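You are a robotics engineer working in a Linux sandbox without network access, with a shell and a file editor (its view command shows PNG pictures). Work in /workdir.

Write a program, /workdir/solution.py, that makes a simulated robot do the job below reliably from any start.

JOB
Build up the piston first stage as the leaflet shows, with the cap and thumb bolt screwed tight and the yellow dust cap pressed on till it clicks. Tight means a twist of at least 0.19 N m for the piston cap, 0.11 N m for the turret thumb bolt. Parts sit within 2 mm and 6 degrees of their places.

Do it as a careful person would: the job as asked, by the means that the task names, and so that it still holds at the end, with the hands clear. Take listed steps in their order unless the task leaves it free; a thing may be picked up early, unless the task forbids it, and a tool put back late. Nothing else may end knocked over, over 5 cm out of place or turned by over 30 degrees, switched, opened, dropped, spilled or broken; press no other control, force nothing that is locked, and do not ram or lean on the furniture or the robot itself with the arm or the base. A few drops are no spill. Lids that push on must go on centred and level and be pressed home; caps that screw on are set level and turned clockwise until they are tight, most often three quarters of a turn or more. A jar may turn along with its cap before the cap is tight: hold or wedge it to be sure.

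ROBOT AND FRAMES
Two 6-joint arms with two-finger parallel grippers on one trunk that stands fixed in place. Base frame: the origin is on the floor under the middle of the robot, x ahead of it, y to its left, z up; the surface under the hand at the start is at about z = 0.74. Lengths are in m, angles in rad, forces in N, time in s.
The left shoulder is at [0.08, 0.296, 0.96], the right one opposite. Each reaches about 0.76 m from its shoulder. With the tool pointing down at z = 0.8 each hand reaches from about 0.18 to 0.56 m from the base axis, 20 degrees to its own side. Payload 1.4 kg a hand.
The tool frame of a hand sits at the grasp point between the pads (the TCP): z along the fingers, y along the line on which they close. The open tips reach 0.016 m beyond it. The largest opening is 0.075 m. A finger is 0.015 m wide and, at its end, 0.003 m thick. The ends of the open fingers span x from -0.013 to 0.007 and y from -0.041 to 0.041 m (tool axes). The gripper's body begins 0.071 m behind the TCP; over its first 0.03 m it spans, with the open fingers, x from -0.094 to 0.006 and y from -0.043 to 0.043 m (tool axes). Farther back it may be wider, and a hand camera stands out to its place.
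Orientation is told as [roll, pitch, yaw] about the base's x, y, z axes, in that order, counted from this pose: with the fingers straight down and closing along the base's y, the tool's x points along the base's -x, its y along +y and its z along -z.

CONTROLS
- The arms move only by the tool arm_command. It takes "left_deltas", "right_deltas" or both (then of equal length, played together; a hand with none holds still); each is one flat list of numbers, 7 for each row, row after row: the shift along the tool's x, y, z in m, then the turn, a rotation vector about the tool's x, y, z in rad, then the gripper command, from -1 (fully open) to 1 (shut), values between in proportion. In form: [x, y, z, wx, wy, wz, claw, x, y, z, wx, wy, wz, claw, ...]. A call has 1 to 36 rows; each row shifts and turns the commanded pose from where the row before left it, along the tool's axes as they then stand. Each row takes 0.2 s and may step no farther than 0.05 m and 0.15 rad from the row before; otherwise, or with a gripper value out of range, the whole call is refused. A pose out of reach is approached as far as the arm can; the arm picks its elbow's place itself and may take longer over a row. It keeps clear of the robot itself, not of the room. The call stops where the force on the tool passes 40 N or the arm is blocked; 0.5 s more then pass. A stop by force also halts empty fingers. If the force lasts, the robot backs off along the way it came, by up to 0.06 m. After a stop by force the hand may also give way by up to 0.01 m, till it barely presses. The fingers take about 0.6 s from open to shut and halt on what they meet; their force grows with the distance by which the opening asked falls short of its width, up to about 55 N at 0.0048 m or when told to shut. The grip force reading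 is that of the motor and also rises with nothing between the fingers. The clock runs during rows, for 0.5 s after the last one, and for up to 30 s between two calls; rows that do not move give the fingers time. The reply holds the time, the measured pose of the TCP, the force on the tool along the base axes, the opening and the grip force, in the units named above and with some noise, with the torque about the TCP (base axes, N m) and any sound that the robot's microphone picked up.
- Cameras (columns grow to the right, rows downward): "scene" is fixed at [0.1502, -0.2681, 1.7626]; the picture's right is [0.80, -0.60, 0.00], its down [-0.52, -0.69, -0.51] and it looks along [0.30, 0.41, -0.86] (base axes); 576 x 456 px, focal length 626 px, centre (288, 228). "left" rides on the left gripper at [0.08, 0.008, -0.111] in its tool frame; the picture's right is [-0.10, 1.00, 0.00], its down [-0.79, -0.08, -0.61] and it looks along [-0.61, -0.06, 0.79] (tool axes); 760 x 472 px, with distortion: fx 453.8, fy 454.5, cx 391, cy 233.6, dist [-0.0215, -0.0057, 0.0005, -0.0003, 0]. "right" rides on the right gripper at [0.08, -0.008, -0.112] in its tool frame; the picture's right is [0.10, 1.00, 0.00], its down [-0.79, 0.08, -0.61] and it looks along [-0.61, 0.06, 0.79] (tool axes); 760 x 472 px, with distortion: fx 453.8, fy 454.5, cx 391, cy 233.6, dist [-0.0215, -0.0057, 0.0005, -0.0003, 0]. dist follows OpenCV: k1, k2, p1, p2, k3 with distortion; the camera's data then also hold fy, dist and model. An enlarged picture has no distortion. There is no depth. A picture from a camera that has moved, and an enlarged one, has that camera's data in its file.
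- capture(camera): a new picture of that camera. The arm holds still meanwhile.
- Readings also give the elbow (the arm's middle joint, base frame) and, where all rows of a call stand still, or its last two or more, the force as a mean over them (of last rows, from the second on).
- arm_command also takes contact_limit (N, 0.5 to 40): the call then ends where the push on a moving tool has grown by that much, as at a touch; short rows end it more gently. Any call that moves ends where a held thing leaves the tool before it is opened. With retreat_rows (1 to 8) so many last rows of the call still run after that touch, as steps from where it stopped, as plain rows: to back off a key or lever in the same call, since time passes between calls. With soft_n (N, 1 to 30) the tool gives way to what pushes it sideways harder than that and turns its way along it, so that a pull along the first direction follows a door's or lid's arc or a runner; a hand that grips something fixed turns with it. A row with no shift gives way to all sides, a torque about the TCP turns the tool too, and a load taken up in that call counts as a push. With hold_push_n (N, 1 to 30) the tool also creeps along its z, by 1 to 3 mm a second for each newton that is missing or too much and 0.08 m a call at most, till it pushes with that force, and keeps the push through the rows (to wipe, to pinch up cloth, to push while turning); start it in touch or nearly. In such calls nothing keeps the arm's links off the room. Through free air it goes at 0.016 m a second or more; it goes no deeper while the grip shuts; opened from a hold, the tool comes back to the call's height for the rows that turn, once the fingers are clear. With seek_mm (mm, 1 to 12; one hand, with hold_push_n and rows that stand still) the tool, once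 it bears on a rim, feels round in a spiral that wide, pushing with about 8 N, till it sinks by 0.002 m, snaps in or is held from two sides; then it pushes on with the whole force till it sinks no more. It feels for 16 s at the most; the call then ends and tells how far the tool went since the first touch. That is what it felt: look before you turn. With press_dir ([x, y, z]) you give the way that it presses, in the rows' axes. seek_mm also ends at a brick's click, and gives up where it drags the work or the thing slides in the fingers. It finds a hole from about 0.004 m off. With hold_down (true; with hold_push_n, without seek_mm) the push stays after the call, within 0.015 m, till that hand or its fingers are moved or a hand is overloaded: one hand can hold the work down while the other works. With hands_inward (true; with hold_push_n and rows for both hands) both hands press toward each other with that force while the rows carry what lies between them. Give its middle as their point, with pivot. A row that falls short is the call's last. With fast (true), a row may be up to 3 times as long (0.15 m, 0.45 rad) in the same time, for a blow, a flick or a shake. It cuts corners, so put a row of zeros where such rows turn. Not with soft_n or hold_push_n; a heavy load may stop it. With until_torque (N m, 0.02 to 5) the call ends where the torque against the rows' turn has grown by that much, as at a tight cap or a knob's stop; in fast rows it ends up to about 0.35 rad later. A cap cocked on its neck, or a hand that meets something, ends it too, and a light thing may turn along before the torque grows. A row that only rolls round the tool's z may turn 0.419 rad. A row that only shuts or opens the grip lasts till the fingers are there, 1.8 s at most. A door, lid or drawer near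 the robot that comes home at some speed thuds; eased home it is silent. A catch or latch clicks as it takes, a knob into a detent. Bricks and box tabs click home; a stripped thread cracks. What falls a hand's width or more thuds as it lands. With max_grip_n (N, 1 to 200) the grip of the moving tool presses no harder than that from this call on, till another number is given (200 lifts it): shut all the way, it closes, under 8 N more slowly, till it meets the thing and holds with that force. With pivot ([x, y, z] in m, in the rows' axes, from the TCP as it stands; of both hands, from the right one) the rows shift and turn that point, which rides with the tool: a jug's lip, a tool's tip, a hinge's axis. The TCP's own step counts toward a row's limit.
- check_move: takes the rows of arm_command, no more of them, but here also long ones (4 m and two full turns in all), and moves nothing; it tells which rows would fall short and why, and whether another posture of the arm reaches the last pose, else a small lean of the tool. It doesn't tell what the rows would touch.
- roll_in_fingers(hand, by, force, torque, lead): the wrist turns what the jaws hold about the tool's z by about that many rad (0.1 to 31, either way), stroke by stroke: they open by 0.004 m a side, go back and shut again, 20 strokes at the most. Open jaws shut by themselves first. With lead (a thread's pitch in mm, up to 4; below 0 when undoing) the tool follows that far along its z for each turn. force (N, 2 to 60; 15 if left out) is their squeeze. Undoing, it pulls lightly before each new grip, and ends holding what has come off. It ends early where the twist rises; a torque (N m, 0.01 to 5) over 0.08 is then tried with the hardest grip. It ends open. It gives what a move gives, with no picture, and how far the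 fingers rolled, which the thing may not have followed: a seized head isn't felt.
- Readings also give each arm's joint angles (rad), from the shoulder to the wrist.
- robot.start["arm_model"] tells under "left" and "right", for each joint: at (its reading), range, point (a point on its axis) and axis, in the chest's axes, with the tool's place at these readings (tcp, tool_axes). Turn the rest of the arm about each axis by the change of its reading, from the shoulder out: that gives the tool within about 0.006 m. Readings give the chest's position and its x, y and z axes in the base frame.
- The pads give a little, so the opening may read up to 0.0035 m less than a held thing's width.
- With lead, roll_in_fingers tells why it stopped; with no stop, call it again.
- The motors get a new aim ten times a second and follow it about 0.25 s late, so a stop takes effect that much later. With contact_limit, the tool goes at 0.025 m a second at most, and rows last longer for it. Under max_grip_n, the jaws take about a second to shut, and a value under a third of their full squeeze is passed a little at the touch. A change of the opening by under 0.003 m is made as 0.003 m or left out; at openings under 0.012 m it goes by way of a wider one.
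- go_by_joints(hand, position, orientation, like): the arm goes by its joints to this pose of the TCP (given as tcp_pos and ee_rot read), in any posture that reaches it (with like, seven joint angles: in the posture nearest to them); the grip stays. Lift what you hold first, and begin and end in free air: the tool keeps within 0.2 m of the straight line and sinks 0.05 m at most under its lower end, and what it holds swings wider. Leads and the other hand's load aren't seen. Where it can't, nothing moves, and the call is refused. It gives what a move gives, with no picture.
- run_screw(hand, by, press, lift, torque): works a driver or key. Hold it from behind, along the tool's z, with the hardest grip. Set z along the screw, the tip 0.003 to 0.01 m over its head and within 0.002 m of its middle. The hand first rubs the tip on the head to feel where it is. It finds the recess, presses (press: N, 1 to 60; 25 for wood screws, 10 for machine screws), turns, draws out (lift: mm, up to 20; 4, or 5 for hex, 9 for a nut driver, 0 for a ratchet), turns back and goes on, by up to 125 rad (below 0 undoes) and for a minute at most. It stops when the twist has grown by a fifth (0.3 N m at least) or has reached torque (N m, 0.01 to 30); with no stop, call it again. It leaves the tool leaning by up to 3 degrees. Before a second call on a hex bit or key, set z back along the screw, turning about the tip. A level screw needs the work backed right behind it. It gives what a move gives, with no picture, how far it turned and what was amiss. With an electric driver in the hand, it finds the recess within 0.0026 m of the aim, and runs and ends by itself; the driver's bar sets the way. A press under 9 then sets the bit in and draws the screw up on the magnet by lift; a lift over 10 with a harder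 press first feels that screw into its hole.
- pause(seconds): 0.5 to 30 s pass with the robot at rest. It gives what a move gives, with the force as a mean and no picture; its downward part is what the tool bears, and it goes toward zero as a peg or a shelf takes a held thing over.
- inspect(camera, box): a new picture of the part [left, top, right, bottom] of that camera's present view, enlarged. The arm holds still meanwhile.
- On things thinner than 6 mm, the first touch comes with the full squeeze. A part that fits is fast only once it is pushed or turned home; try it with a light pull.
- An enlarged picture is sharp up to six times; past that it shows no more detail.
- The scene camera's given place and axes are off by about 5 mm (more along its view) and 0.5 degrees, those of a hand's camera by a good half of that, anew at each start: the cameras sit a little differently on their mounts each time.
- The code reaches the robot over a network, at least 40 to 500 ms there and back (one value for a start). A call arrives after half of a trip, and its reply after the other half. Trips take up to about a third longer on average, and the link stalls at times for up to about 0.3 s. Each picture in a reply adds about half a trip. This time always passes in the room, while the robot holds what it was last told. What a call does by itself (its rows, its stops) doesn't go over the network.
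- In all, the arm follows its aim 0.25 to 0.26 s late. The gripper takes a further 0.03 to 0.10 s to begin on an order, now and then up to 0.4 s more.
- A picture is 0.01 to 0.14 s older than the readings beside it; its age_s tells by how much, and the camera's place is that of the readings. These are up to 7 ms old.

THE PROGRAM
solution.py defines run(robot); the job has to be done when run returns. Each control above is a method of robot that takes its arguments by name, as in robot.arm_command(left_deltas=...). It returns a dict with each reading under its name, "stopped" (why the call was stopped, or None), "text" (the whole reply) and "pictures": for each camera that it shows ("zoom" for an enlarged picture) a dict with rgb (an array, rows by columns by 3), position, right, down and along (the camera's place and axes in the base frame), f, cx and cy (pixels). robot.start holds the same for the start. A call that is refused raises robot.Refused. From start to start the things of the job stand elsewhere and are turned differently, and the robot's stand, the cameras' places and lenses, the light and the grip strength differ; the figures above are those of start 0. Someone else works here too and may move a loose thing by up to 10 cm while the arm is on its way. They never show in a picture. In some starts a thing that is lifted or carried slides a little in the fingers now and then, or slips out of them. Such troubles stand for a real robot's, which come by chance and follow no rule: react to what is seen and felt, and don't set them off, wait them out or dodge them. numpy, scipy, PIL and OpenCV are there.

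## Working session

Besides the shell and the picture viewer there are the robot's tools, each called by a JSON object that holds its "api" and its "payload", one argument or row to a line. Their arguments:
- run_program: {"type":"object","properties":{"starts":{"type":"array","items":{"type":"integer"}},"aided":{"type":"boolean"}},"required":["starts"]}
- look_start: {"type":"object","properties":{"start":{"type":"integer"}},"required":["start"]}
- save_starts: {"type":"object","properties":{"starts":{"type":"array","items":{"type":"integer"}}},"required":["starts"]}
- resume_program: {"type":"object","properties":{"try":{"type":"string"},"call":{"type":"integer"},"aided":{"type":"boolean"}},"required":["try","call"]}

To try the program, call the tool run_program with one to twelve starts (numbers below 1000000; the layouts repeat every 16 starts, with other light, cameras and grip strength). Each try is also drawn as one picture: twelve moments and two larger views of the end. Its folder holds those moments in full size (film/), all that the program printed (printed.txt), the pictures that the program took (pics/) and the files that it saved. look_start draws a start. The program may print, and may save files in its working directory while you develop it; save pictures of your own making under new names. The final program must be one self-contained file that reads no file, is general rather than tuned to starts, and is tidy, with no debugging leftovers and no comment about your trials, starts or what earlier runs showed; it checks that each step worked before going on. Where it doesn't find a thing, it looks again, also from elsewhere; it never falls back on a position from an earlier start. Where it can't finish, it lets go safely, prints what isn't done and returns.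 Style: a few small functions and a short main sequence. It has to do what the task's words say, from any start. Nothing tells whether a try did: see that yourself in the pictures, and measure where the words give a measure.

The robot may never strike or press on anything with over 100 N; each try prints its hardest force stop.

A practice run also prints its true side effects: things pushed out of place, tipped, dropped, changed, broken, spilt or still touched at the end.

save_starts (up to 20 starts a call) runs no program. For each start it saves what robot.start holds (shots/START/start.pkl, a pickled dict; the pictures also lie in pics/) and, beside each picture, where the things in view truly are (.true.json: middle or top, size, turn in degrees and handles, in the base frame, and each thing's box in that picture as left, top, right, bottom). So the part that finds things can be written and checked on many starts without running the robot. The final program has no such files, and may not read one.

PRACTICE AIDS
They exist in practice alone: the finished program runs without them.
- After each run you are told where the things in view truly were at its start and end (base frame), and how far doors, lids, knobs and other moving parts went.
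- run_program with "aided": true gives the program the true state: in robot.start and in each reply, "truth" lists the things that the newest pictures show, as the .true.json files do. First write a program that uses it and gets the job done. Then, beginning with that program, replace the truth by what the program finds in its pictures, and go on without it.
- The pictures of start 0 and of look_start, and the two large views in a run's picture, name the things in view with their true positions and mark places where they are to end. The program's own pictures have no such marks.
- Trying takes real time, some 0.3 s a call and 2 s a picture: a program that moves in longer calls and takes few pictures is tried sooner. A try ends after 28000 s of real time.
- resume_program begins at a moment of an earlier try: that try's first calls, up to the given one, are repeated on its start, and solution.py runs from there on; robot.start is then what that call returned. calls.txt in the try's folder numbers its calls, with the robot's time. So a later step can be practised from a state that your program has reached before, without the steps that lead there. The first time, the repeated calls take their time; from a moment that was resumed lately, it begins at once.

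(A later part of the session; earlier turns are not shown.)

```bash
cd /workdir; cat dev/src/d_arm.py dev/src/e_cell.py dev/src/f_plan.py
```

```text
# ---------------------------------------------------------------- arms

DOWN = np.diag([-1.0, 1, -1])
OPEN = 0.075
UPPER_ARM, FOREARM, WRIST, REACH = 0.264, np.array([0.245, 0, 0.06]), 0.074, np.array([0.044, 0, 0.1663])
LIMITS = np.array([[-2.0, -1.4, 0.7, -1.52, -1.45, -1.98], [2.0, 2.0, 2.95, 1.52, 1.45, 1.98]])
FRICTION = np.array([[-4, -20, -13, -12, -11, -9], [4, 13, 14, 9, 11, 9]]) * 0.001
STIFFNESS = np.array([80, 80, 80, 10, 10, 10])
MIDDLE = np.array([0, 0.5, 1.4, 1.0, 0, 0])
BONES = np.array([np.interp(np.r_[0:2:0.2, 2:4.1:1 / 3], range(5), joint) for joint in np.eye(5)]).T
GIRTHS = BONES @ [0.1, 0.1, 0.085, 0.08, 0.08]
MODEL_SLACK = np.array([0.05] * 6 + [0.015] * 6 + [0.012, 0.012, 0.005])


def forward(q):
    """The tool's pose, seen from the shoulder's foot, for swing, shoulder, elbow, wrist pitch, wrist yaw and roll."""
    upper, fore, wrist = (rot(angle * Y) for angle in np.cumsum(q[1:4] - [0, np.pi / 2, np.pi / 2]))
    axes = wrist @ rot(q[4] * X) @ rot(q[5] * Z) @ DOWN
    origin = 0.02 * X + UPPER_ARM * upper[:, 2] + fore @ FOREARM - WRIST * wrist[:, 2] + axes @ REACH
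    return frame(rot(q[0] * Z)) @ frame(axes, origin)


def backward(poses):
    """The joint angles for a pose or for many; not-a-number beyond the arm's length."""
    x, y, z = np.moveaxis(poses[..., :3, 3] - poses[..., :3, :3] @ REACH, -1, 0)
    heading, axes = np.arctan2(y, x), np.moveaxis(poses[..., :3, :3] @ DOWN, (-2, -1), (0, 1))
    across = np.cos(heading) * axes[1] - np.sin(heading) * axes[0]
    pitch = np.arctan2(np.cos(heading) * axes[0, 2] + np.sin(heading) * axes[1, 2], axes[2, 2])
    out, up, length = np.hypot(x, y) - 0.02 + WRIST * np.sin(pitch), z + WRIST * np.cos(pitch), norm(FOREARM)
    cosine = (out ** 2 + up ** 2 - UPPER_ARM ** 2 - length ** 2) / (2 * UPPER_ARM * length)
    bend = np.arccos(np.where(np.abs(cosine) < 1, cosine, np.nan))
    shoulder = np.arctan2(out, up) - np.arctan2(length * np.sin(bend), UPPER_ARM + length * cosine)
    elbow = bend + np.arctan2(FOREARM[2], FOREARM[0])
    return np.stack([heading, shoulder, elbow, pitch + np.pi - shoulder - elbow,
                     np.arcsin(np.clip(-across[2], -1, 1)), np.arctan2(across[0], across[1])], -1)


def margin(q):
    """How far joint angles are from the nearest limit."""
    return np.nan_to_num(np.minimum(q - LIMITS[0], LIMITS[1] - q).min(-1), nan=-1)


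def rows_between(a, b, length, angle):
    """In how many steps of that length and angle the tool gets from one pose to another."""
    return max(norm(b[:3, 3] - a[:3, 3]) / length, norm(rotvec(inv(a) @ b)) / angle)


class Camera:
    def __init__(self, robot, name):
        self.robot, self.name, self.lens = robot, name, robot.start['pictures'][name]
        self.mount = camera_pose(self.lens)

    def camera(self):
        return self.mount

    def picture(self, point, span):
        """An enlarged picture that shows about span metres round a point."""
        size = np.array(self.lens['rgb'].shape[1::-1])
        x, y, depth = apply(inv(self.camera()), point)
        zoom = np.clip(size[1] * depth / (self.lens['f'] * span), 1.02, 6)
        half = size / zoom / 2
        middle = [self.lens['cx'], self.lens['cy']] + self.lens['f'] * np.array([x, y]) / max(depth, 0.01)
        middle = np.clip(middle, half + 1, size - half - 1)
        box = np.r_[middle - half, middle + half].tolist()
        return self.robot.inspect(camera=self.name, box=box)['pictures']['zoom']


class Arm(Camera):
    """An arm and its camera. Joint angles are the motors' readings; pose() corrects them by what was seen."""

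    def __init__(self, robot, name, side):
        super().__init__(robot, name)
        self.side, self.foot = side, shift([0.06, 0.3 * side, 0.96])
        self.base, self.errors, self.sightings = frame(), np.zeros(15), []
        self.read(robot.start)
        self.mount = inv(self.pose()) @ self.mount
        self.aim, self.sag, self.asked, self.part, self.load = self.q, np.zeros(6), OPEN, None, None

    def read(self, reply):
        axes = Rotation.from_euler('xyz', reply[self.name + '_ee_rot']).as_matrix() @ DOWN
        self.q = backward(inv(self.foot) @ frame(axes, reply[self.name + '_tcp_pos']))
        self.gap, self.twist = reply[self.name + '_grip_width'], reply[self.name + '_wrist_torque'][2]

    def pose(self, q=None, errors=None):
        q, errors = self.q if q is None else q, self.errors if errors is None else errors
        return self.base @ self.foot @ shift(errors[12:]) @ forward(q + errors[:6] + errors[6:12] * (q - MIDDLE))

    def joints(self, pose):
        true = backward(inv(self.base @ self.foot @ shift(self.errors[12:])) @ pose)
        return MIDDLE + (true - self.errors[:6] - MIDDLE) / (1 + self.errors[6:12])

    def camera(self):
        return self.pose() @ self.mount

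    def hand(self):
        return Thing(Gripper(self.gap), self.pose())

    def skeleton(self, poses):
        """For each pose of the hand, points along the arm from the shoulder to the finger tips."""
        q = self.joints(poses)
        turns = np.exp(-1j * np.cumsum(q[:, 1:4] - [0, np.pi / 2, np.pi / 2], 1))
        flat = np.cumsum(np.insert(turns * [UPPER_ARM * 1j, FOREARM @ [1, 0, 1j], -WRIST * 1j], 0, 0.02, axis=1), 1)
        joints = np.stack([flat.real * np.cos(q[:, :1]), flat.real * np.sin(q[:, :1]), flat.imag], -1)
        return BONES @ np.concatenate([apply(self.base @ self.foot, joints), poses[:, None, :3, 3]], 1)

    def learn(self, camera, point):
        """Refits the arm's errors, given where its camera truly was while it looked at a point."""
        tool = camera @ inv(self.mount)
        self.sightings = [old for old in self.sightings if np.abs(old[0] - self.q).max() > 0.15]
        self.sightings.append((self.q, tool, point))

        def misses(errors):
            wrong = [(self.pose(q, errors) @ inv(tool), point) for q, tool, point in self.sightings]
            rows = [np.r_[(apply(w, point) - point) / MM, rotvec(w) / 0.006] for w, point in wrong]
            return np.concatenate([*rows, 2 * rows[-1], errors / MODEL_SLACK])

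        self.errors = least_squares(misses, self.errors, x_scale=MODEL_SLACK, max_nfev=5).x

    def order(self, control, **arguments):
        try:
            reply = control(**arguments)
        except self.robot.Refused as refusal:
            raise NoWay(f'the {self.name} arm refused: {refusal}') from refusal
        self.read(reply)
        return reply

    def jump(self, q):
        """Goes by the joints to these angles, which also settles where the motors aim."""
        pose = self.foot @ forward(q)
        angles = Rotation.from_matrix(pose[:3, :3] @ DOWN).as_euler('xyz')
        self.order(self.robot.go_by_joints, hand=self.name, position=pose[:3, 3].tolist(), orientation=angles.tolist())
        self.aim = q

    def play(self, aims, **options):
        """Sends the motors through these aims, a row each at the least. Returns the last reply."""
        rows, commands = [], [forward(self.aim)]
        for start, end in zip([self.aim, *aims], aims):
            poses = [forward(q) for q in np.linspace(start, end, 5)]
            count = 1 + int(4 * max(rows_between(a, b, 0.045, 0.14) for a, b in zip(poses, poses[1:])))
            for aim in np.linspace(start, end, count + 1)[1:]:
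                step = inv(commands[-1]) @ forward(aim)
                rows.append(np.round([*step[:3, 3], *rotvec(step), 1 - 2 * self.asked / OPEN], 4))
                commands.append(commands[-1] @ frame(rot(rows[-1][3:6]), rows[-1][:3]))
        for first in range(0, len(rows), 36):
            deltas = {self.name + '_deltas': np.ravel(rows[first:first + 36]).tolist()}
            reply = self.order(self.robot.arm_command, **deltas, **options)
            if reply['stopped'] or 'out of reach' in reply['text']:
                self.aim = self.q
                with suppress(NoWay):
                    self.jump(self.q)
                raise Stopped(reply['stopped'] or f'the {self.name} arm fell short')
            self.aim = backward(commands[min(first + 36, len(rows))])
        return reply

    def lag(self, q, rising):
        """By how much each joint trails its aim at these angles, while it rises or falls and bears the load."""
        lag = np.where(rising, FRICTION[1], FRICTION[0]) + self.sag
        if self.part:
            centre = apply(self.load.pose, self.part.bulk)
            heights = np.array([apply(forward(q + step), centre)[2] for step in 0.001 * np.eye(7, 6)])
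            lag += self.part.weight * (heights[:6] - heights[6]) / 0.001 / STIFFNESS
        return lag

    def follow(self, path, **options):
        """Follows joint angles, with aims that lead them by the lag."""
        aims, last, lag = [], self.q, self.aim - self.q
        for q in path:
            moves = np.abs(q - last) > 0.002
            lag, last = np.where(moves, self.lag(q, q > last), lag), np.where(moves, q, last)
            aims.append(last + lag)
        return self.play(aims, **options)

    def line(self, goal, step):
        """The joint angles along a straight line to a pose."""
        start = self.pose()
        count = 1 + int(rows_between(start, goal, step, 0.08))
        motion, angle = goal[:3, 3] - start[:3, 3], rotvec(inv(start) @ goal)
        path = self.joints(np.array([shift(share * motion) @ start @ turn(share * angle)
                                     for share in np.linspace(0, 1, count + 1)[1:]]))
        if margin(path).min() < -0.03:
            raise NoWay(f'the {self.name} arm cannot reach there')
        return path

    def slide(self, goal, step=0.01):
        self.follow(self.line(goal, step))

    def settle(self, goal, way, within):
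        """Comes up to a pose along a way, with every joint moving, and again if it rests farther beside the line."""
        q, sag = self.line(goal, 1)[-1], self.sag
        back = self.joints(shift(-0.009 * way) @ goal) - q
        rising = back < -0.001
        back = np.where(rising, -1, 1) * np.hypot(back, [0.005, 0.008, 0.008, 0.008, 0.01, 0.01])
        for gain, slack in ((0.4, 1), (0.3, 1), (0.25, 1.3), (0.2, 1.6), (0.2, 2), (0.2, 3)):
            start, end = q + back + self.lag(q, q + back > self.q), q + self.lag(q, rising)
            self.play([start, start] + [end + share * back for share in (0.7, 0.38, 0.13, 0)])
            miss = self.pose()[:3, 3] - goal[:3, 3]
            if norm(miss) > 0.011:
                self.sag = sag / 2
                raise Trouble(f'the {self.name} hand is held up')
            self.sag = np.clip(self.sag + gain * (q - self.q), -0.02, 0.02)
            if norm(miss - 0.8 * (miss @ way) * way) < slack * within:
                break

    def creep(self, motion, push=0.005):
        """Goes on the way it came, with aims at most that far beyond the goal. Gives by how much it falls short."""
        way, goal, lag, beyond = unit(motion), shift(motion) @ self.pose(), self.aim - self.q, 0
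        self.play(self.line(goal, 0.003) + lag)
        while (short := (goal - self.pose())[:3, 3] @ way) > 0.001 and beyond < push:
            beyond = min(beyond + max(short, 0.002), push)
            self.play([self.joints(shift(beyond * way) @ goal) + lag])
        return short

    def grip(self, gap, force=None):
        self.asked = np.clip(gap, 0, OPEN)
        return self.play([self.aim], **({'max_grip_n': force} if force else {}))


# ---------------------------------------------------------------- the work place

class Cell:
    """The robot, and what is known about the things round it."""

    def __init__(self, robot):
        self.scene, self.arms = Camera(robot, 'scene'), [Arm(robot, 'left', 1), Arm(robot, 'right', -1)]
        column = Turned((0, -200), (68, -200), (68, 120), (0, 120))
        self.trunk = [Thing(Block((-400, -450, 0), (170, 450, 874)), frame())]
        self.trunk += [Thing(column, arm.foot) for arm in self.arms]
        self.stack, self.loose, self.mistakes, self.elusive = list(BODY), {}, [], set()

    def set_origin(self, point):
        """Puts the site frame's origin at this point of the frame used so far."""
        back = shift(-np.array(point))
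        move(self.trunk, back)
        self.scene.mount = back @ self.scene.mount
        for arm in self.arms:
            arm.base = back @ arm.base

    def other(self, arm):
        return self.arms[arm is self.arms[0]]

    def is_placed(self, part):
        return any(thing.solid is part.solid for thing in self.stack)

    def knows(self, part):
        return part in self.loose or self.is_placed(part)

    def look(self, eye, point, span):
        picture = eye.picture(np.array(point), span)
        return View(picture, eye.camera(), [arm.hand() for arm in self.arms])

    def things(self, but=None):
        return [thing for thing in (*self.stack, *FIXTURES, *self.loose.values()) if thing is not but]

    def room(self, poses, probes, but=None):
        """For each obstacle and each pose of a hand, how far apart they are. Loose parts get a wider berth."""
        points, radii = apply_each(poses, probes[:, :3]), probes[:, 3]
        gaps = [points[..., 2] + 0.011] + [thing.distance(points) for thing in (BOARD, LEAFLET, *self.trunk)]
        for thing in self.things(but):
            near = norm(points - thing.pose[:3, 3], axis=-1) < thing.solid.size + radii + 0.04
            gaps.append(np.ones(near.shape))
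            gaps[-1][near] = thing.distance(points[near]) - 0.003 * (thing in self.loose.values())
        return (np.array(gaps) - radii).min(2)

    def elbow_room(self, arm, poses, probes):
        """For each pose of a hand, how far it is from the nearest obstacle, or its arm from the other one."""
        other = self.other(arm)
        apart = norm(arm.skeleton(poses)[:, :, None] - other.skeleton(other.pose()[None]), axis=-1)
        between_hands = (other.hand().distance(apply_each(poses, probes[:, :3])) - probes[:, 3]).min(1)
        return np.min([*self.room(poses, probes), (apart - GIRTHS - GIRTHS[:, None]).min((1, 2)),
                       between_hands - 0.03], axis=0)


def strain(arm, poses):
    """A cost that grows toward the joints' limits."""
    spare = margin(arm.joints(poses))
    return np.where(spare > 0, np.exp(-np.abs(spare) / 0.1), np.inf)


def raised(arm, q, height):
    """Joint angles with the hand at that height at least: straight above if it gets there, else by the shoulder."""
    lift = max(height - arm.pose(q)[2, 3], 0)
    above = arm.joints(shift(lift * Z) @ arm.pose(q))
    if margin(above) > 0:
        return above
    return np.clip(q + lift / norm(forward(q)[:2, 3]) * np.array([0, -1, 0, 1, 0, 0]), *LIMITS)


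def travel(cell, arm, goal):
    """Takes the hand to a pose by its joints, as low as the obstacles allow."""
    start, end, routes, probes = arm.q, arm.joints(goal), [], Gripper(arm.gap).probes(arm.load)
    if margin(end) < -0.03:
        raise NoWay(f'the {arm.name} arm cannot reach there')
    for height in (-1, 0.06, 0.1, 0.14, 0.18, 0.22, 0.27, 0.33):
        corners = [start, raised(arm, start, height), raised(arm, end, height), end]
        path = np.vstack([np.linspace(a, b, 2 + int(rows_between(forward(a), forward(b), 0.03, 0.11)))[1:]
                          for a, b in zip(corners, corners[1:]) if np.abs(a - b).max() > 0.001] or [end])
        fine = np.vstack([path, (path[1:] + path[:-1]) / 2])
        room = cell.elbow_room(arm, np.array([arm.pose(q) for q in fine]), probes)
        routes.append((np.exp(-room / 0.006).sum() + 0.01 * len(path), room.min(), path))
    _, room, path = min(routes, key=lambda route: route[0])
    if room < min(*cell.elbow_room(arm, np.array([arm.pose(), goal]), probes), 0.002) - 0.002:
        raise NoWay(f'no free way for the {arm.name} arm')
    arm.follow([*path[:-1], (path[-1] * 3 + path[max(len(path) - 2, 0)]) / 4, path[-1]])


def parking(arm):
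    return np.array([0.45 * arm.side, -0.15, 1.75, 1.35, 0, 0])


def park(cell, arm):
    """Takes an arm out of the way. Where it is hemmed in, the other one gives way, or it first goes straight up."""
    if np.abs(arm.q - parking(arm)).max() < 0.1:
        return
    for mover in (arm, cell.other(arm), arm):
        with suppress(NoWay):
            travel(cell, mover, mover.pose(parking(mover)))
            if mover is arm:
                break
    else:
        arm.follow(np.linspace(arm.q, raised(arm, arm.q, arm.pose()[2, 3] + 0.04), 5))
        travel(cell, arm, arm.pose(parking(arm)))
    arm.jump(parking(arm))


def look_from(cell, arm, point, distance, heading, pitch):
    """Takes a camera to where it looks at a point, with the hand about so turned from the arm's line and so pitched."""
    bearing = np.arctan2(*(point - (arm.base @ arm.foot)[:3, 3])[1::-1])
    yaw, tilt, scale = np.mgrid[-1.6:1.61:0.2, -0.36:1.11:0.16, 0.85:1.2:0.15].reshape(3, -1)
    poses = np.tile(frame(), (len(yaw), 1, 1))
    poses[:, :3, :3] = Rotation.from_euler('yz', np.c_[-tilt, bearing + yaw]).as_matrix() @ DOWN
    ray = np.outer(scale * distance, rot(-0.45 * Y) @ Z) + arm.mount[:3, 3]
    poses[:, :3, 3] = point - np.einsum('nij,nj->ni', poses[:, :3, :3], ray)
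    costs = strain(arm, poses) + (yaw - heading) ** 2 + 2 * (tilt - pitch) ** 2 + 4 * (scale - 1) ** 2
    best = np.flatnonzero(np.isfinite(costs))
    costs = costs[best] + np.exp((0.03 - cell.elbow_room(arm, poses[best], Gripper(OPEN).probes())) / 0.01)
    for pose in poses[best[np.argsort(costs)[:30:3]]]:
        with suppress(NoWay):
            return travel(cell, arm, pose)
    raise NoWay(f'the {arm.name} camera cannot get to a view')


def calibrate(cell, arm):
    """Finds where the camera sits on the hand, and how the arm's readings differ from its true poses."""
    middle, seen = 0.05 * Z, 0
    for heading, pitch in ((0, 0.5), (-0.8, 0.2), (-0.4, 0.9), (0.5, 0.1), (0.9, 0.7), (0, 0.2), (0.4, 0.6)):
        look_from(cell, arm, middle, 0.27 if seen else 0.33, heading * arm.side, pitch)
        if not seen:
            view = cell.look(arm, arm.pose()[:3, 3], 0.07)
            fingers, view.hands = [arm.hand()], []
            motion, _ = search(Sight(view, fingers, [], freedom([0.012, 0.012, 0.02], 0, view.pose)), steps=7)
            view.pose = inv(motion) @ view.pose
            (motion,), (score,) = fit(10, Sight(view, fingers, [], freedom(0.004, 0.005)))
            if score < 0.55:
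                continue
            arm.mount = inv(motion @ arm.pose()) @ view.pose
        view = cell.look(arm, middle, 0.16 if seen else 0.22)
        if register(view, BODY, [], *((0.02, 0.04) if seen else (0.055, 0.08))) > 0.3:
            arm.learn(view.pose, 0.08 * Z)
            seen += 1
        if seen == 5:
            break
    if seen < 3:
        raise Trouble(f'the {arm.name} camera did not find the body')
    park(cell, arm)


def set_up(cell):
    """Finds the body and calibrates both arms on it."""
    cell.set_origin((0.455, 0, 0.751))
    view = View(cell.scene.lens, cell.scene.mount, [arm.hand() for arm in cell.arms])
    cell.set_origin(search(Sight(view, [*BODY, BOARD], [], freedom([0.16, 0.16, 0])))[0][:3, 3])
    for arm in cell.arms:
        arm.jump(parking(arm))
    for arm in cell.arms:
        calibrate(cell, arm)


# ---------------------------------------------------------------- parts and grasps

SPINS = np.array([turn(angle * Z) for angle in np.arange(0, 360, 15) * DEG])
VIVID = 120


class Part:
    """A loose part. All lengths are given in mm.

    levels: where along the axis of its place it first meets the stack, where it enters its fit, where it is let go,
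    the highest at which it then counts as in place, and where it is home.
    grips: for each, its height on the part, the radius there, how far the finger tips reach beyond it, and a cost.
    tilts: the angles at which its axis may rest; it is put down at one of the first two.
    hue: its colour, on a scale of 180, or None if it is white, black or bare steel.
    tone, grain: the range of its brightness against its surroundings, and that of its surface's grain.
    squeeze, weight: the force (N) with which it is held, and that with which it pulls the hand down.
    thread: in how many turns, of 1 mm each, it is home, and the twist (N m) that makes it tight.
    """

    def __init__(self, name, levels, grips, tilts, hue=None, tone=(0, 9), grain=(0, 9), squeeze=30, weight=0,
                 two_ended=False, thread=None, axis=frame()):
        self.name, self.solid, self.hue, self.looks = name, SHAPES[name], hue, np.transpose([tone, grain])
        self.squeeze, self.weight, self.two_ended, self.thread, self.axis = squeeze, weight, two_ended, thread, axis
        self.tilts, self.out, self.gap = np.array(tilts) * DEG, axis[:3, 2], 2 * self.solid.radius + 0.017
        self.clear, self.entry, self.free, self.rest, self.home = np.array(levels) * MM
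        wide = self.solid.corners[self.solid.corners[:, 0] > 0.85 * self.solid.radius, 1]
        self.middle, self.bulk = self.solid.height / 2 * Z, (wide.min() + wide.max()) / 2 * Z
        self.flip, self.away = turn(np.pi * Y, self.middle), max(self.clear + 0.016 - self.free, 0.03) * self.out
        grasps = [(shift(height * MM * Z) @ frame(rot(-lean * Y) @ DOWN)
                   @ shift(-MM * np.array([1 + 2.5 * np.sin(lean), 0, 15.5 - depth])), 2 * radius * MM, cost)
                  for height, radius, depth, cost in grips for lean in np.arange(-180, 180, 7.5) * DEG]
        grasps = [(grasp, width, cost) for grasp, width, cost in grasps
                  if Gripper(width + 0.002).distance(apply(inv(grasp), self.solid.rims)).min() > 0]
        self.grasps, self.widths, self.costs = map(np.array, zip(*grasps))

    def at(self, level):
        return self.axis @ shift(level * Z)

    def level(self, pose):
        return (pose - self.axis)[:3, 3] @ self.out

    def has_colour(self, pixels):
        """Whether enough of these pixels have the part's colour."""
        if not len(pixels):
            return False
        hue, saturation, _ = cv2.cvtColor(pixels[None], cv2.COLOR_RGB2HSV)[0].T.astype(int)
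        if self.hue is None:
            return (saturation > VIVID).mean() < 0.3
        return ((saturation > VIVID) & (np.abs((hue - self.hue + 90) % 180 - 90) < 8)).mean() > 0.1


PARTS = [
    Part('seat', (86, 86, 80, 76.5, 58), [(13, 5.9, 4, 0), (15, 5.9, 2.7, 0.7)], (0, 90), tone=(0.75, 9),
         grain=(0, 0.4), two_ended=True),
    Part('shim', (86, 86, 82, 80, 78), [(1.5, 14.55, 2.7, 0)], (0, 0, 22, 44), hue=0, two_ended=True),
    Part('spring', (86, 86, 81.5, 83, 81), [(18, 13.5, 7, 0)], (0, 90), tone=(0.3, 9), grain=(0.8, 9), two_ended=True),
    Part('piston', (109, 86, 75, 76, 74), [(40, 16.45, 5, 0), (20, 5.9, 5, 0.3)], (0, 73, 180), hue=20, weight=0.6),
    Part('cap', (119, 119, 76, 75, 68.2), [(45, 21.4, 10, 0), (33, 21.4, 10, 0)], (0, 90), tone=(0.3, 9),
         grain=(0.13, 9), squeeze=45, weight=2.3, thread=(3.9, 0.19)),
    Part('washer', (150.3, 150.3, 132, 127.3, 125.3), [(1.5, 16.85, 2.7, 0)], (0, 0, 20, 39), hue=110,
         two_ended=True),
    Part('turret', (150.3, 150.3, 129.5, 130.3, 128.3), [(13, 18.9, 6, 0)], (0, 90, 25), tone=(0.45, 9),
         grain=(0, 0.45), weight=1.6),
    Part('bolt', (150.3, 150.3, 144, 146.5, 138.3), [(19.5, 12.55, 4, 0)], (0, 90, 51, 180), tone=(0, 0.55),
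         grain=(0, 0.6), weight=0.4, thread=(5.9, 0.11)),
    Part('dust', (52.7, 52.7, 42, 45.5, 38.8), [(13, 14.2, 5, 0)], (0, 90, 25, 180), hue=24, squeeze=20, axis=INLET),
]
SEAT, SPRING, CAP, DUST = (part for part in PARTS if part.name in ('seat', 'spring', 'cap', 'dust'))


def holds(cell, arm, part, grasps, pose, away=0.04 * Z):
    """For each spin about the axis of the part at a pose, and each of these grasps: the hand's pose and a cost.

    The hand comes down to that far away from the pose, and from there straight up to it.
    """
    poses = pose @ SPINS[:, None] @ grasps
    costs = strain(arm, poses) + strain(arm, shift(away) @ poses) + 0.6 * (1 + poses[..., 2, 2])
    probes = Gripper(part.gap).probes()
    costs[(poses[..., 2, :3] @ probes[:, :3].T + poses[..., 2, 3:] - probes[:, 3]).min(-1) < -0.012] = np.inf
    for offset in (0 * Z, away, away + 0.02 * Z, away + 0.04 * Z)[:2 if away[2] > 0.01 else 4]:
        left = np.isfinite(costs)
        room = cell.room(shift(offset) @ poses[left], probes, but=cell.loose.get(part))
        costs[left] += np.where(room > -0.007, np.exp(-room / 0.003) + 3 * (room < -0.0005), np.inf).sum(0)
    return poses, costs


def best_hold(cell, arm, part, grasp, pose, away=0.04 * Z):
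    """The hand's pose, seen from the part, with the spin that suits this pose of the part best."""
    poses, costs = holds(cell, arm, part, grasp, pose, away)
    if np.isinf(costs.min()):
        raise NoWay(f'the {arm.name} hand has no room with the {part.name}')
    return inv(pose) @ poses[costs.argmin(), 0]


def resting(part, tilt, heading, spot, centre=None):
    """The pose of the part, so tilted toward a heading, with its middle or another centre lowered over a spot."""
    centre = part.middle if centre is None else centre
    pose = frame(rot(heading * Z) @ rot(tilt * Y), (*spot[:2], 0)) @ shift(-centre)
    rims = Thing(part.solid, pose).rims()
    ground = np.full(len(rims), -0.011)
    for thing in [BOARD, PLATE] + (FIXTURES if np.sin(tilt) < 0.1 else []):
        under = thing.distance(rims * [1, 1, 0] + (thing.solid.height - MM) * Z) < 0
        ground[under] = np.maximum(ground[under], thing.solid.height)
    return shift((ground - rims[:, 2]).max() * Z) @ pose


def rests(cell, part):
    """The ways in which the part can be put down on the most open spots of the board."""
    grid = np.mgrid[-0.125:0.07:0.01, -0.24:0.241:0.01, 0.002:0.003].reshape(3, -1).T
    room = np.min([np.minimum(thing.distance(grid), thing.distance(grid + 0.04 * Z))
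                   for thing in cell.things(but=cell.loose.get(part))] + [inland(grid) + 0.01], axis=0)
    spots = []
    while room.max() > part.solid.size / 2 + 0.004 and len(spots) < 5:
        spots.append(grid[room.argmax()])
        room[norm(grid - spots[-1], axis=1) < 0.1] = 0
    return [(tilt, heading, spot) for spot in spots for tilt in set(part.tilts[:2])
            for heading in np.arange(0, 360 if tilt else 1, 45) * DEG]


def inland(points):
    """How far within the board's edge points are."""
    return np.minimum(points - BOARD.solid.low, BOARD.solid.high - points)[..., :2].min(-1)


@dataclass
class Transfer:
    """One arm takes the part by a grasp and brings it to a pose on the board, or to its place if that is None."""
    cost: float
    arm: Arm
    grasp: int
    source: np.ndarray
    target: np.ndarray


def plan(cell, part, shunned, direct):
    """The first transfer of the cheapest way to the part's place, with up to two rests on the board.

    shunned holds an extra cost for each arm and grasp.
    """
    def table(pose, *away):
        return np.array([holds(cell, arm, part, part.grasps, pose, *away)[1].min(0) + part.costs for arm in cell.arms])

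    def best(costs, target):
        end, arm, grasp = np.unravel_index(costs.argmin(), costs.shape)
        return Transfer(costs.min(), cell.arms[arm], grasp, ends[end], target)

    pose = cell.loose[part].pose
    ends = [pose, pose @ part.flip][:1 + part.two_ended]
    start = np.array([table(end) + 0.1 * (end[2, 2] < -0.5) for end in ends]) + shunned
    goal = table(part.at(part.free), part.away)
    options = [best(start + goal + (0 if direct else np.inf), None)]
    if options[0].cost > 1.5:
        stops = rests(cell, part)
        tables = np.array([table(resting(part, *stop)) for stop in stops]) + 0.6
        last = (tables + goal).min((1, 2))
        onward = np.minimum(last, ((tables[:, None] + tables).min((2, 3)) + last).min(1))
        for (tilt, heading, spot), costs, rest in zip(stops, tables, onward):
            options.append(best(start + costs + rest, resting(part, tilt, heading, spot)))
            if tilt and pose[2, 2] < -0.5:
                early = resting(part, tilt + 22 * DEG, heading, spot)
                options.append(best(start + table(early) + rest + 1.5, early))
    choice = min(options, key=lambda option: option.cost)
    if np.isinf(choice.cost):
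        del cell.loose[part]
        raise Trouble(f'no way to take hold of the {part.name}')
    return choice
```

```bash
cd /workdir; cat dev/src/g_find.py dev/src/h_work.py
```

```text
# ---------------------------------------------------------------- finding the loose parts

STATIONS = [(0, 0.24, -0.7, 0.15), (-0.06, 0.24, -1.3, 0.15), (-0.13, 0.17, 0.6, -0.25), (-0.06, 0.24, -0.7, 0.15),
            (0, 0.24, 0.6, 0.15), (-0.13, 0.24, 0.6, 0.15), (-0.06, 0.03, -1.3, 0.15), (-0.19, 0.03, -0.7, -0.25)]
SURE, LIKELY = 0.36, 0.2
ODD_TILTS = np.arange(11, 175, 12) * DEG


def guesses(cell, part, view, point):
    """The poses in which the part may rest with its bulk on the line of sight to a point."""
    ray, poses = point - view.pose[:3, 3], {}
    for tilt in {*part.tilts, *(ODD_TILTS if part in cell.elusive else [])}:
        step = min(0.01 / part.solid.height, 0.35) / max(np.sin(tilt), 0.01)
        for heading in np.arange(0, np.pi if part.two_ended and tilt > 1 else 2 * np.pi, step):
            for height in (-0.005, 0.015, 0.035):
                pose = resting(part, tilt, heading, point + ray * (height - point[2]) / ray[2], part.bulk)
                bulk = apply(pose, part.bulk)
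                pose = shift(point + ray * (bulk - point)[2] / ray[2] - bulk) @ pose
                poses[tilt, heading, round(bulk[2] / 0.006)] = pose
    return list(poses.values())


def doubt(view, part, thing):
    """What speaks against a thing being the part: edges round it, or another colour or surface."""
    core, band, gap = view.regions(thing)
    if not (band.any() and part.has_colour(view.rgb[core])):
        return 1
    surface = view.surface(core, band, gap)
    return view.clutter(band) + np.abs(surface - np.clip(surface, *part.looks)).sum()


def in_view(view, thing):
    return view.sees(thing.rims(), BODY).mean()


def refine(view, part, pose, others, share):
    """Fits the pose of a loose part to a view that should show that share of it. Gives a score and the pose."""
    tilt, thing = 0.003 if abs(pose[2, 2]) > 0.995 else 0.02, Thing(part.solid, pose)
    slack = freedom([0.004, 0.004, 0.002], [tilt, tilt, 0.2])
    for width in (7, 3):
        (motion,), (score,) = fit(width, Sight(view, [thing], others, slack))
        move([thing], motion)
    sunk = -min(other.distance(thing.rims()).min() for other in (BOARD, LEAFLET, *others))
    score -= doubt(view, part, thing) + max(share - in_view(view, thing), 0) + 30 * max(sunk - 0.005, 0)
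    return score + 0.12 * (part is SPRING), thing.pose


def recognise(view, part, poses, others, reach, share=0.8):
    """The best fit of the part to a view, from these poses or up to that far beside them. The first is always tried."""
    sights = (Sight(view, [Thing(part.solid, pose)], others, freedom([reach, reach, 0.004])) for pose in poses)
    motions, scores = zip(*(search(sight, steps=10) for sight in sights))
    chosen = []
    for k in np.argsort(scores)[::-1]:
        if len(chosen) < 5 and sum(poses[k][:3, 2] @ poses[j][:3, 2] > 0.7 for j in chosen) < 3:
            chosen.append(k)
    fits = {k: refine(view, part, motions[k] @ poses[k], others, share) for k in {0, *chosen}}
    score, pose = fits[max(fits, key=lambda k: fits[k][0] + 2 * scores[k])]
    ways = [unit((pose - view.pose)[:3, 3] * [1, 1, 0]), pose[:3, 2]][:1 if abs(pose[2, 2]) > 0.7 else 2]
    nudged = [refine(view, part, shift(step * way) @ pose, others, share)
              for way in ways for step in (-0.0035, 0.0035) if score > 0.05]
    return max([(score, pose), *nudged], key=lambda found: found[0])


def disc(radius):
    return cv2.getStructuringElement(cv2.MORPH_ELLIPSE, (2 * radius + 1,) * 2)


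class Overview:
    """A wide view, laid flat on the board in cells of 2 mm, and the cells in which something stands."""

    PLACES = np.moveaxis(np.mgrid[-290:150:2, -420:480:2, 0:1][..., 0], 0, -1) * MM

    def __init__(self, view, platform):
        self.view, self.where = view, view.pixels(self.PLACES).astype(np.float32)
        self.rgb = self.flat(cv2.GaussianBlur(view.rgb, (0, 0), 0.9))
        self.vivid = cv2.cvtColor(self.rgb, cv2.COLOR_RGB2HSV)[..., 1] > VIVID
        above_palm, rays = np.ones(view.size[::-1], np.uint8), view.pose[:3, 3] - self.PLACES
        above_palm[int(0.86 * view.size[1]):] = 0
        fingers = [apply(hand.pose, hand.solid.finger(side)) for hand in view.hands for side in (1, -1)]
        self.shown = (cv2.erode(self.flat(above_palm), disc(2)) > 0) & ~self.covered(fingers, 3)
        self.shown &= (norm(rays, axis=-1) < 0.5) & (platform.distance(self.PLACES + rays * 0.1 / rays[..., 2:]) > 0)
        edges = 0
        for axis, run in enumerate(((1, 35), (35, 1))):
            slope = norm(np.gradient(16 * np.sqrt(self.rgb + 8.0), axis=axis), axis=2) * self.shown
            lines = cv2.morphologyEx(cv2.dilate(slope, disc(1)), cv2.MORPH_OPEN, np.ones(run, np.uint8))
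            edges = np.hypot(edges, np.maximum(slope - 1.5 * lines, 0))
        self.edges = edges > 5

    def flat(self, picture):
        return cv2.remap(picture, self.where, None, cv2.INTER_LINEAR)

    def covered(self, hulls, spare):
        """The cells behind the hulls of these sets of points, and so many round them."""
        mask = np.max([self.view.silhouette(points) for points in hulls], axis=0)
        return cv2.dilate(self.flat(mask), disc(spare)) > 0

    def blobs(self, things):
        """For each cell, how deep (m) it lies within something that is none of these things."""
        known = self.covered([thing.rims() for thing in things], 3)
        known |= self.covered([thing.rims() for thing in FIXTURES], 2) & ~self.vivid
        mask = cv2.morphologyEx(np.uint8((self.edges | self.vivid) & self.shown & ~known), cv2.MORPH_CLOSE, disc(3))
        return cv2.distanceTransform(np.uint8(binary_fill_holes(mask)), cv2.DIST_L2, 3) * 0.002


def identify(cell, view, point, parts):
    """Which of these parts the thing at a point is most like: how well it matches, its pose and the part."""
    fits = []
    for part in parts:
        score, pose = recognise(view, part, guesses(cell, part, view, point), cell.things(), 0.02)
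        mistakes = sum(wrong is part and norm(place - pose[:3, 3]) < 0.03 for wrong, place in cell.mistakes)
        fits.append((score - 0.12 * mistakes, pose, part))
    return max(fits, key=lambda found: found[0])


def look_over(cell, arm, middle, hunches):
    """Looks closer at each unknown thing in the hand's view. hunches holds the best fit yet of each missing part."""
    overview, tried = Overview(cell.look(arm, middle, 1), cell.trunk[0]), 0
    while hunches:
        depths = overview.blobs([*cell.stack, *cell.loose.values()]) * (tried == 0)
        depth, point = depths.max(), Overview.PLACES[np.unravel_index(depths.argmax(), depths.shape)]
        if depth < 0.0065:
            break
        distances = norm(Overview.PLACES - point, axis=-1)
        tried = tried + (distances < depth + 0.012)
        parts = [part for part in hunches if part.has_colour(overview.rgb[distances < 0.014])
                 and 0.6 * min(part.solid.radius, part.solid.height) < depth < 2 * part.solid.radius + 0.008]
        if parts:
            score, pose, part = identify(cell, cell.look(arm, point, 0.06 + 2.5 * depth), point, parts)
            hunches[part] = max(hunches[part], (score, pose), key=lambda found: found[0])
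            if score > SURE:
                cell.loose[part] = Thing(part.solid, hunches.pop(part)[1])


def survey(cell, parts):
    """Looks over the board and the table round it, from one station after another, till these parts are found."""
    hunches = dict.fromkeys(parts, (0, None))
    for (x, y, heading, pitch), arm in product(STATIONS, cell.arms):
        if hunches:
            with suppress(Trouble):
                middle = np.array([x, y * arm.side, 0])
                if y < 0.1 or cell.other(arm).pose()[1, 3] * arm.side > -0.1:
                    park(cell, cell.other(arm))
                look_from(cell, arm, middle, 0.33, heading * arm.side, pitch)
                look_over(cell, arm, middle, hunches)
    cell.loose.update({part: Thing(part.solid, pose) for part, (score, pose) in hunches.items() if score > LIKELY})


# ---------------------------------------------------------------- taking and placing

def onto(pose, target):
    """The least motion that lays a pose's origin and axis on the target's."""
    return shift((target - pose)[:3, 3]) @ turn(swing(pose[:3, 2], target[:3, 2]), pose[:3, 3])


def recheck(cell, arm, part, reach):
    """Looks whether a loose part lies about as it is thought to, and corrects its pose."""
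    thing = cell.loose[part]
    middle, axis = apply(thing.pose, part.middle), thing.pose[:3, 2]
    view = cell.look(arm, middle, max(1.3 * part.solid.size + 2.5 * reach, 0.06))
    poses = [thing.pose] + (guesses(cell, part, view, middle) if reach > 0.01 else [])
    score, pose = recognise(view, part, poses, cell.things(but=thing), reach, min(in_view(view, thing), 0.8))
    if score < LIKELY:
        cell.mistakes.append((part, cell.loose.pop(part).pose[:3, 3]))
        raise Trouble(f'the {part.name} is not where it was')
    if part.two_ended and pose[:3, 2] @ axis < 0:
        pose = pose @ part.flip
    move([thing], onto(thing.pose, pose))
    if pose[:3, 2] @ axis < np.cos(15 * DEG):
        raise Trouble(f'the {part.name} lies at another angle')


def pick(cell, part, transfer):
    arm, thing = transfer.arm, cell.loose[part]
    thing.pose = transfer.source
    hold = best_hold(cell, arm, part, part.grasps[transfer.grasp], thing.pose)
    closing = (thing.pose @ hold)[:3, 1]
    up = unit(Z - closing * closing[2])
    park(cell, cell.other(arm))
    arm.grip(part.gap)
    travel(cell, arm, shift(0.04 * up) @ thing.pose @ hold)
    recheck(cell, arm, part, 0.016)
    arm.settle(shift(0.014 * up) @ thing.pose @ hold, -up, 0.002)
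    recheck(cell, arm, part, 0.005)
    if norm(np.cross((thing.pose @ hold - arm.pose())[:3, 3], up)) > 0.0015:
        arm.settle(shift(0.014 * up) @ thing.pose @ hold, -up, 0.001)
    arm.creep((thing.pose @ hold - arm.pose())[:3, 3] @ up * up, 0.002)
    arm.grip(0, part.squeeze)
    if not -0.004 < arm.gap - part.widths[transfer.grasp] < 0.003:
        let_go(arm, part, up)
        raise Trouble(f'the fingers missed the {part.name}')
    arm.part, arm.load = part, Thing(part.solid, inv(hold))
    del cell.loose[part]
    arm.slide(shift(0.04 * Z) @ arm.pose())
    check_held(arm, part)


def check_held(arm, part):
    if arm.gap < part.widths.min() - 0.005:
        raise Trouble(f'the {part.name} has slipped out')


def let_go(arm, part, way):
    """Opens the fingers and draws them back clear of the part."""
    arm.grip(part.gap)
    arm.part = arm.load = None
    with suppress(NoWay):
        arm.slide(shift(0.03 * way) @ arm.pose())


def set_down(cell, arm, part, target):
    goal = target @ best_hold(cell, arm, part, inv(arm.load.pose), target)
    travel(cell, arm, shift(0.03 * Z) @ goal)
    with suppress(Trouble):
        arm.settle(shift(0.01 * Z) @ goal, -Z, 0.003)
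        arm.creep((goal[2, 3] - arm.pose()[2, 3] - 0.002) * Z)
    cell.loose[part] = Thing(part.solid, shift((goal - arm.pose())[2, 3] * Z) @ arm.pose() @ arm.load.pose)
    let_go(arm, part, Z)


def put_away(cell, arm):
    """Frees a hand after a mishap: what it still holds goes back on the board, nearby if that can be done."""
    part, pose = arm.part, arm.pose() @ arm.load.pose
    if arm.gap < 0.005:
        let_go(arm, part, Z)
        if norm(pose[:2, 3]) < 0.08:
            check_place(cell, cell.other(arm), part)
        return
    with suppress(NoWay):
        if norm((inv(part.axis) @ pose)[:2, 3]) < 0.03:
            arm.slide(shift(max(part.clear + 0.015 - part.level(pose), 0) * part.out) @ arm.pose())
    with suppress(NoWay):
        park(cell, cell.other(arm))
    targets = [resting(part, *stop) for stop in rests(cell, part)]
    costs = [holds(cell, arm, part, inv(arm.load.pose), target)[1].min() + 2 * norm((target - pose)[:2, 3])
             for target in targets]
    for k in np.argsort(costs)[:8]:
        with suppress(NoWay):
            return set_down(cell, arm, part, targets[k])
    raise NoWay(f'the {part.name} cannot be put down')


def side_view(cell, arm, point, hiding):
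    """A view of the stack round a point, with its camera's pose corrected by the stack."""
    for attempt in range(3):
        if attempt > 1:
            look_from(cell, arm, point, 0.3, -np.copysign(0.8, arm.q[5]), 0.3)
        view = cell.look(arm, point, 0.14)
        if register(view, cell.stack, hiding, 0.006 * (1 + attempt), 0.012) > 0.3:
            return view
    raise Trouble(f'the {arm.name} camera does not see the body')


def fit_held(own, side, held, stack, tool, width):
    """Fits a held thing and both cameras to both views. Gives a score, the thing's pose in the hand's old place,
    and the motion of the hand."""
    of_load, of_hand, of_side = (np.kron(axis[:, None], rows) for axis, rows in zip((X, Y, Z), (
        freedom([0.001, 0.0003, 0.001], [0.005, 0.02, 0.005], tool), freedom(0.002, 0.005), freedom(0.001, 0.003))))
    motions, scores = fit(width, Sight(own, [held], stack, of_load), Sight(own, stack, [held], -of_hand),
                          Sight(side, [held], stack, of_load + of_hand - of_side), Sight(side, stack, [held], -of_side))
    return (scores[0] + scores[2]) / 2, motions[0] @ held.pose, inv(motions[1])


def watch(cell, arm, part, first=False):
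    """The true pose of the part in this arm's hand, where it may have slid or swung, from both hands' views.

    Once the seat is in the bore too little of it may show, and then the arm's readings tell its pose.
    """
    check_held(arm, part)
    held = Thing(part.solid, arm.pose() @ arm.load.pose)
    point = apply(held.pose, -0.015 * Z)
    side, own = side_view(cell, cell.other(arm), point, [held]), cell.look(arm, point, 0.14)
    side.hands, hand = own.hands, own.hands[cell.arms.index(arm)]
    if first:
        motion, _ = search(Sight(own, cell.stack, [held], freedom([0.005, 0.005, 0], 0, own.pose)))
        move([hand, own, held], inv(motion))
        move([hand, own, held], inv(fit(8, Sight(own, cell.stack, [held], freedom(0.002, 0.005)))[0][0]))
    best = fit_held(own, side, held, cell.stack, hand.pose, 4)
    for angle in (0, 0.12, -0.12, 0.25, -0.25):
        if best[0] > 0.42 and (angle or not first):
            break
        trial = Thing(part.solid, hand.pose @ turn(angle * Y, 0.012 * Z) @ arm.load.pose)
        slides = freedom([0.007, 0.0015, 0.007], 0, hand.pose)
        move([trial], search(*(Sight(view, [trial], cell.stack, slides) for view in (own, side)), steps=7)[0])
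        other = fit_held(own, side, trial, cell.stack, hand.pose, 6)
        best = other if other[0] > best[0] + 0.02 + 0.2 * abs(angle) else best
    score, pose, motion = best
    if part is SEAT and score < 0.35 and part.level(held.pose) < part.entry - 0.002:
        return held.pose
    if score < 0.25:
        raise Trouble(f'the {part.name} is not seen in the fingers')
    arm.load.pose = inv(hand.pose) @ pose
    arm.learn(motion @ own.pose, pose[:3, 3])
    return motion @ pose


def line_up(cell, arm, part, pose):
    """Brings the held part onto the axis of its place, just before its fit. Gives its pose there."""
    goal = part.at(part.entry + 0.0042)
    for slack in (1, 1, 1.2, 1.5, 2):
        arm.settle(onto(pose, goal) @ arm.pose(), -part.out, 0.0006)
        pose = watch(cell, arm, part)
        off = inv(goal) @ pose
        if norm(off[:2, 3]) < 0.0008 * slack and abs(off[2, 3]) < 0.0025 and norm(off[:2, 2]) < 0.025 * slack:
            break
    return pose


def push_in(cell, arm, part, pose):
    """Moves the held part into its fit, first a little way. Gives its pose where it ends."""
    for level in sorted({max(part.entry - 0.006, part.free - 0.001), part.free - 0.001}, reverse=True):
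        arm.creep((level - part.level(pose)) * part.out)
        pose = watch(cell, arm, part)
        if part.level(pose) > level + 0.004:
            break
    return pose


def insert(cell, arm, part):
    """Brings the held part into its place, as far as the level at which it is let go."""
    hold = best_hold(cell, arm, part, inv(arm.load.pose), part.at(part.free), part.away)
    travel(cell, arm, part.at(part.clear + 0.014) @ hold)
    look_from(cell, cell.other(arm), part.at(part.clear)[:3, 3], 0.3, 0, 0.3)
    pose = watch(cell, arm, part, first=True)
    if part.clear > part.entry:
        arm.settle(onto(pose, part.at(part.clear + 0.004)) @ arm.pose(), -part.out, 0.0015)
        pose = watch(cell, arm, part)
    for _ in range(5):
        pose = push_in(cell, arm, part, line_up(cell, arm, part, pose))
        if part.level(pose) < min(part.free + 0.003, part.entry - 0.0015):
            return let_go(arm, part, part.out)
        arm.slide(shift((part.entry + 0.008 - part.level(pose)) * part.out) @ arm.pose(), 0.004)
        pose = watch(cell, arm, part)
    raise Trouble(f'the {part.name} does not go in')


def seen_at_place(cell, arm, part):
    """The level at which this arm's camera sees the part on the axis of its place; infinite if it does not."""
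    view = side_view(cell, arm, part.at(part.free)[:3, 3], [Thing(part.solid, part.at(part.home))])
    thing, reach = Thing(part.solid, part.at((part.home + part.entry) / 2)), (part.entry - part.home) / 2 + 0.002
    move([thing], search(Sight(view, [thing], cell.stack, freedom([0, 0, reach], 0, part.axis)))[0])
    (motion,), (score,) = fit(4, Sight(view, [thing], cell.stack, freedom([0.0003, 0.0003, 0.002], 0.01, part.axis)))
    level = part.level(motion @ thing.pose)
    least = 0.4 if level > part.rest else 0.3 if part.hue is None else 0.22
    coloured = part.has_colour(view.rgb[view.silhouette(thing.rims()) > 0])
    return level if score > (least if coloured else 0.5) else np.inf


def bore_is_filled(cell, arm):
    """The empty bore looks dark. The white seat lies too deep in it to be seen, but its wall mirrors the seat."""
    park(cell, cell.other(arm))
    look_from(cell, arm, 0.08 * Z, 0.28, 0, 0.45)
    view = side_view(cell, arm, 0.08 * Z, [])
    return view.surface(*view.regions(MOUTH))[0] > 0.36


def check_place(cell, arm, part):
    """Adds the part to the stack if it is seen down in its place. Seen stuck higher up, it is noted as loose."""
    cell.loose[part], level = Thing(part.solid, part.at(part.free)), np.inf
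    for eye, heading in ((arm, 0), (cell.other(arm), 0), (arm, 0.7), (arm, -0.7))[:2 if part is SEAT else 4]:
        with suppress(Trouble):
            if heading:
                park(cell, cell.other(eye))
                look_from(cell, eye, part.at(part.free)[:3, 3], 0.27, heading, 0.6)
            level = min(level, seen_at_place(cell, eye, part))
        if level < part.rest:
            break
    del cell.loose[part]
    if part.rest < level < np.inf:
        cell.loose[part] = Thing(part.solid, part.at(level))
    elif bore_is_filled(cell, cell.other(arm)) if part is SEAT else level < part.rest:
        cell.stack.append(Thing(part.solid, part.at(level if part.thread or part is DUST else part.home)))
```

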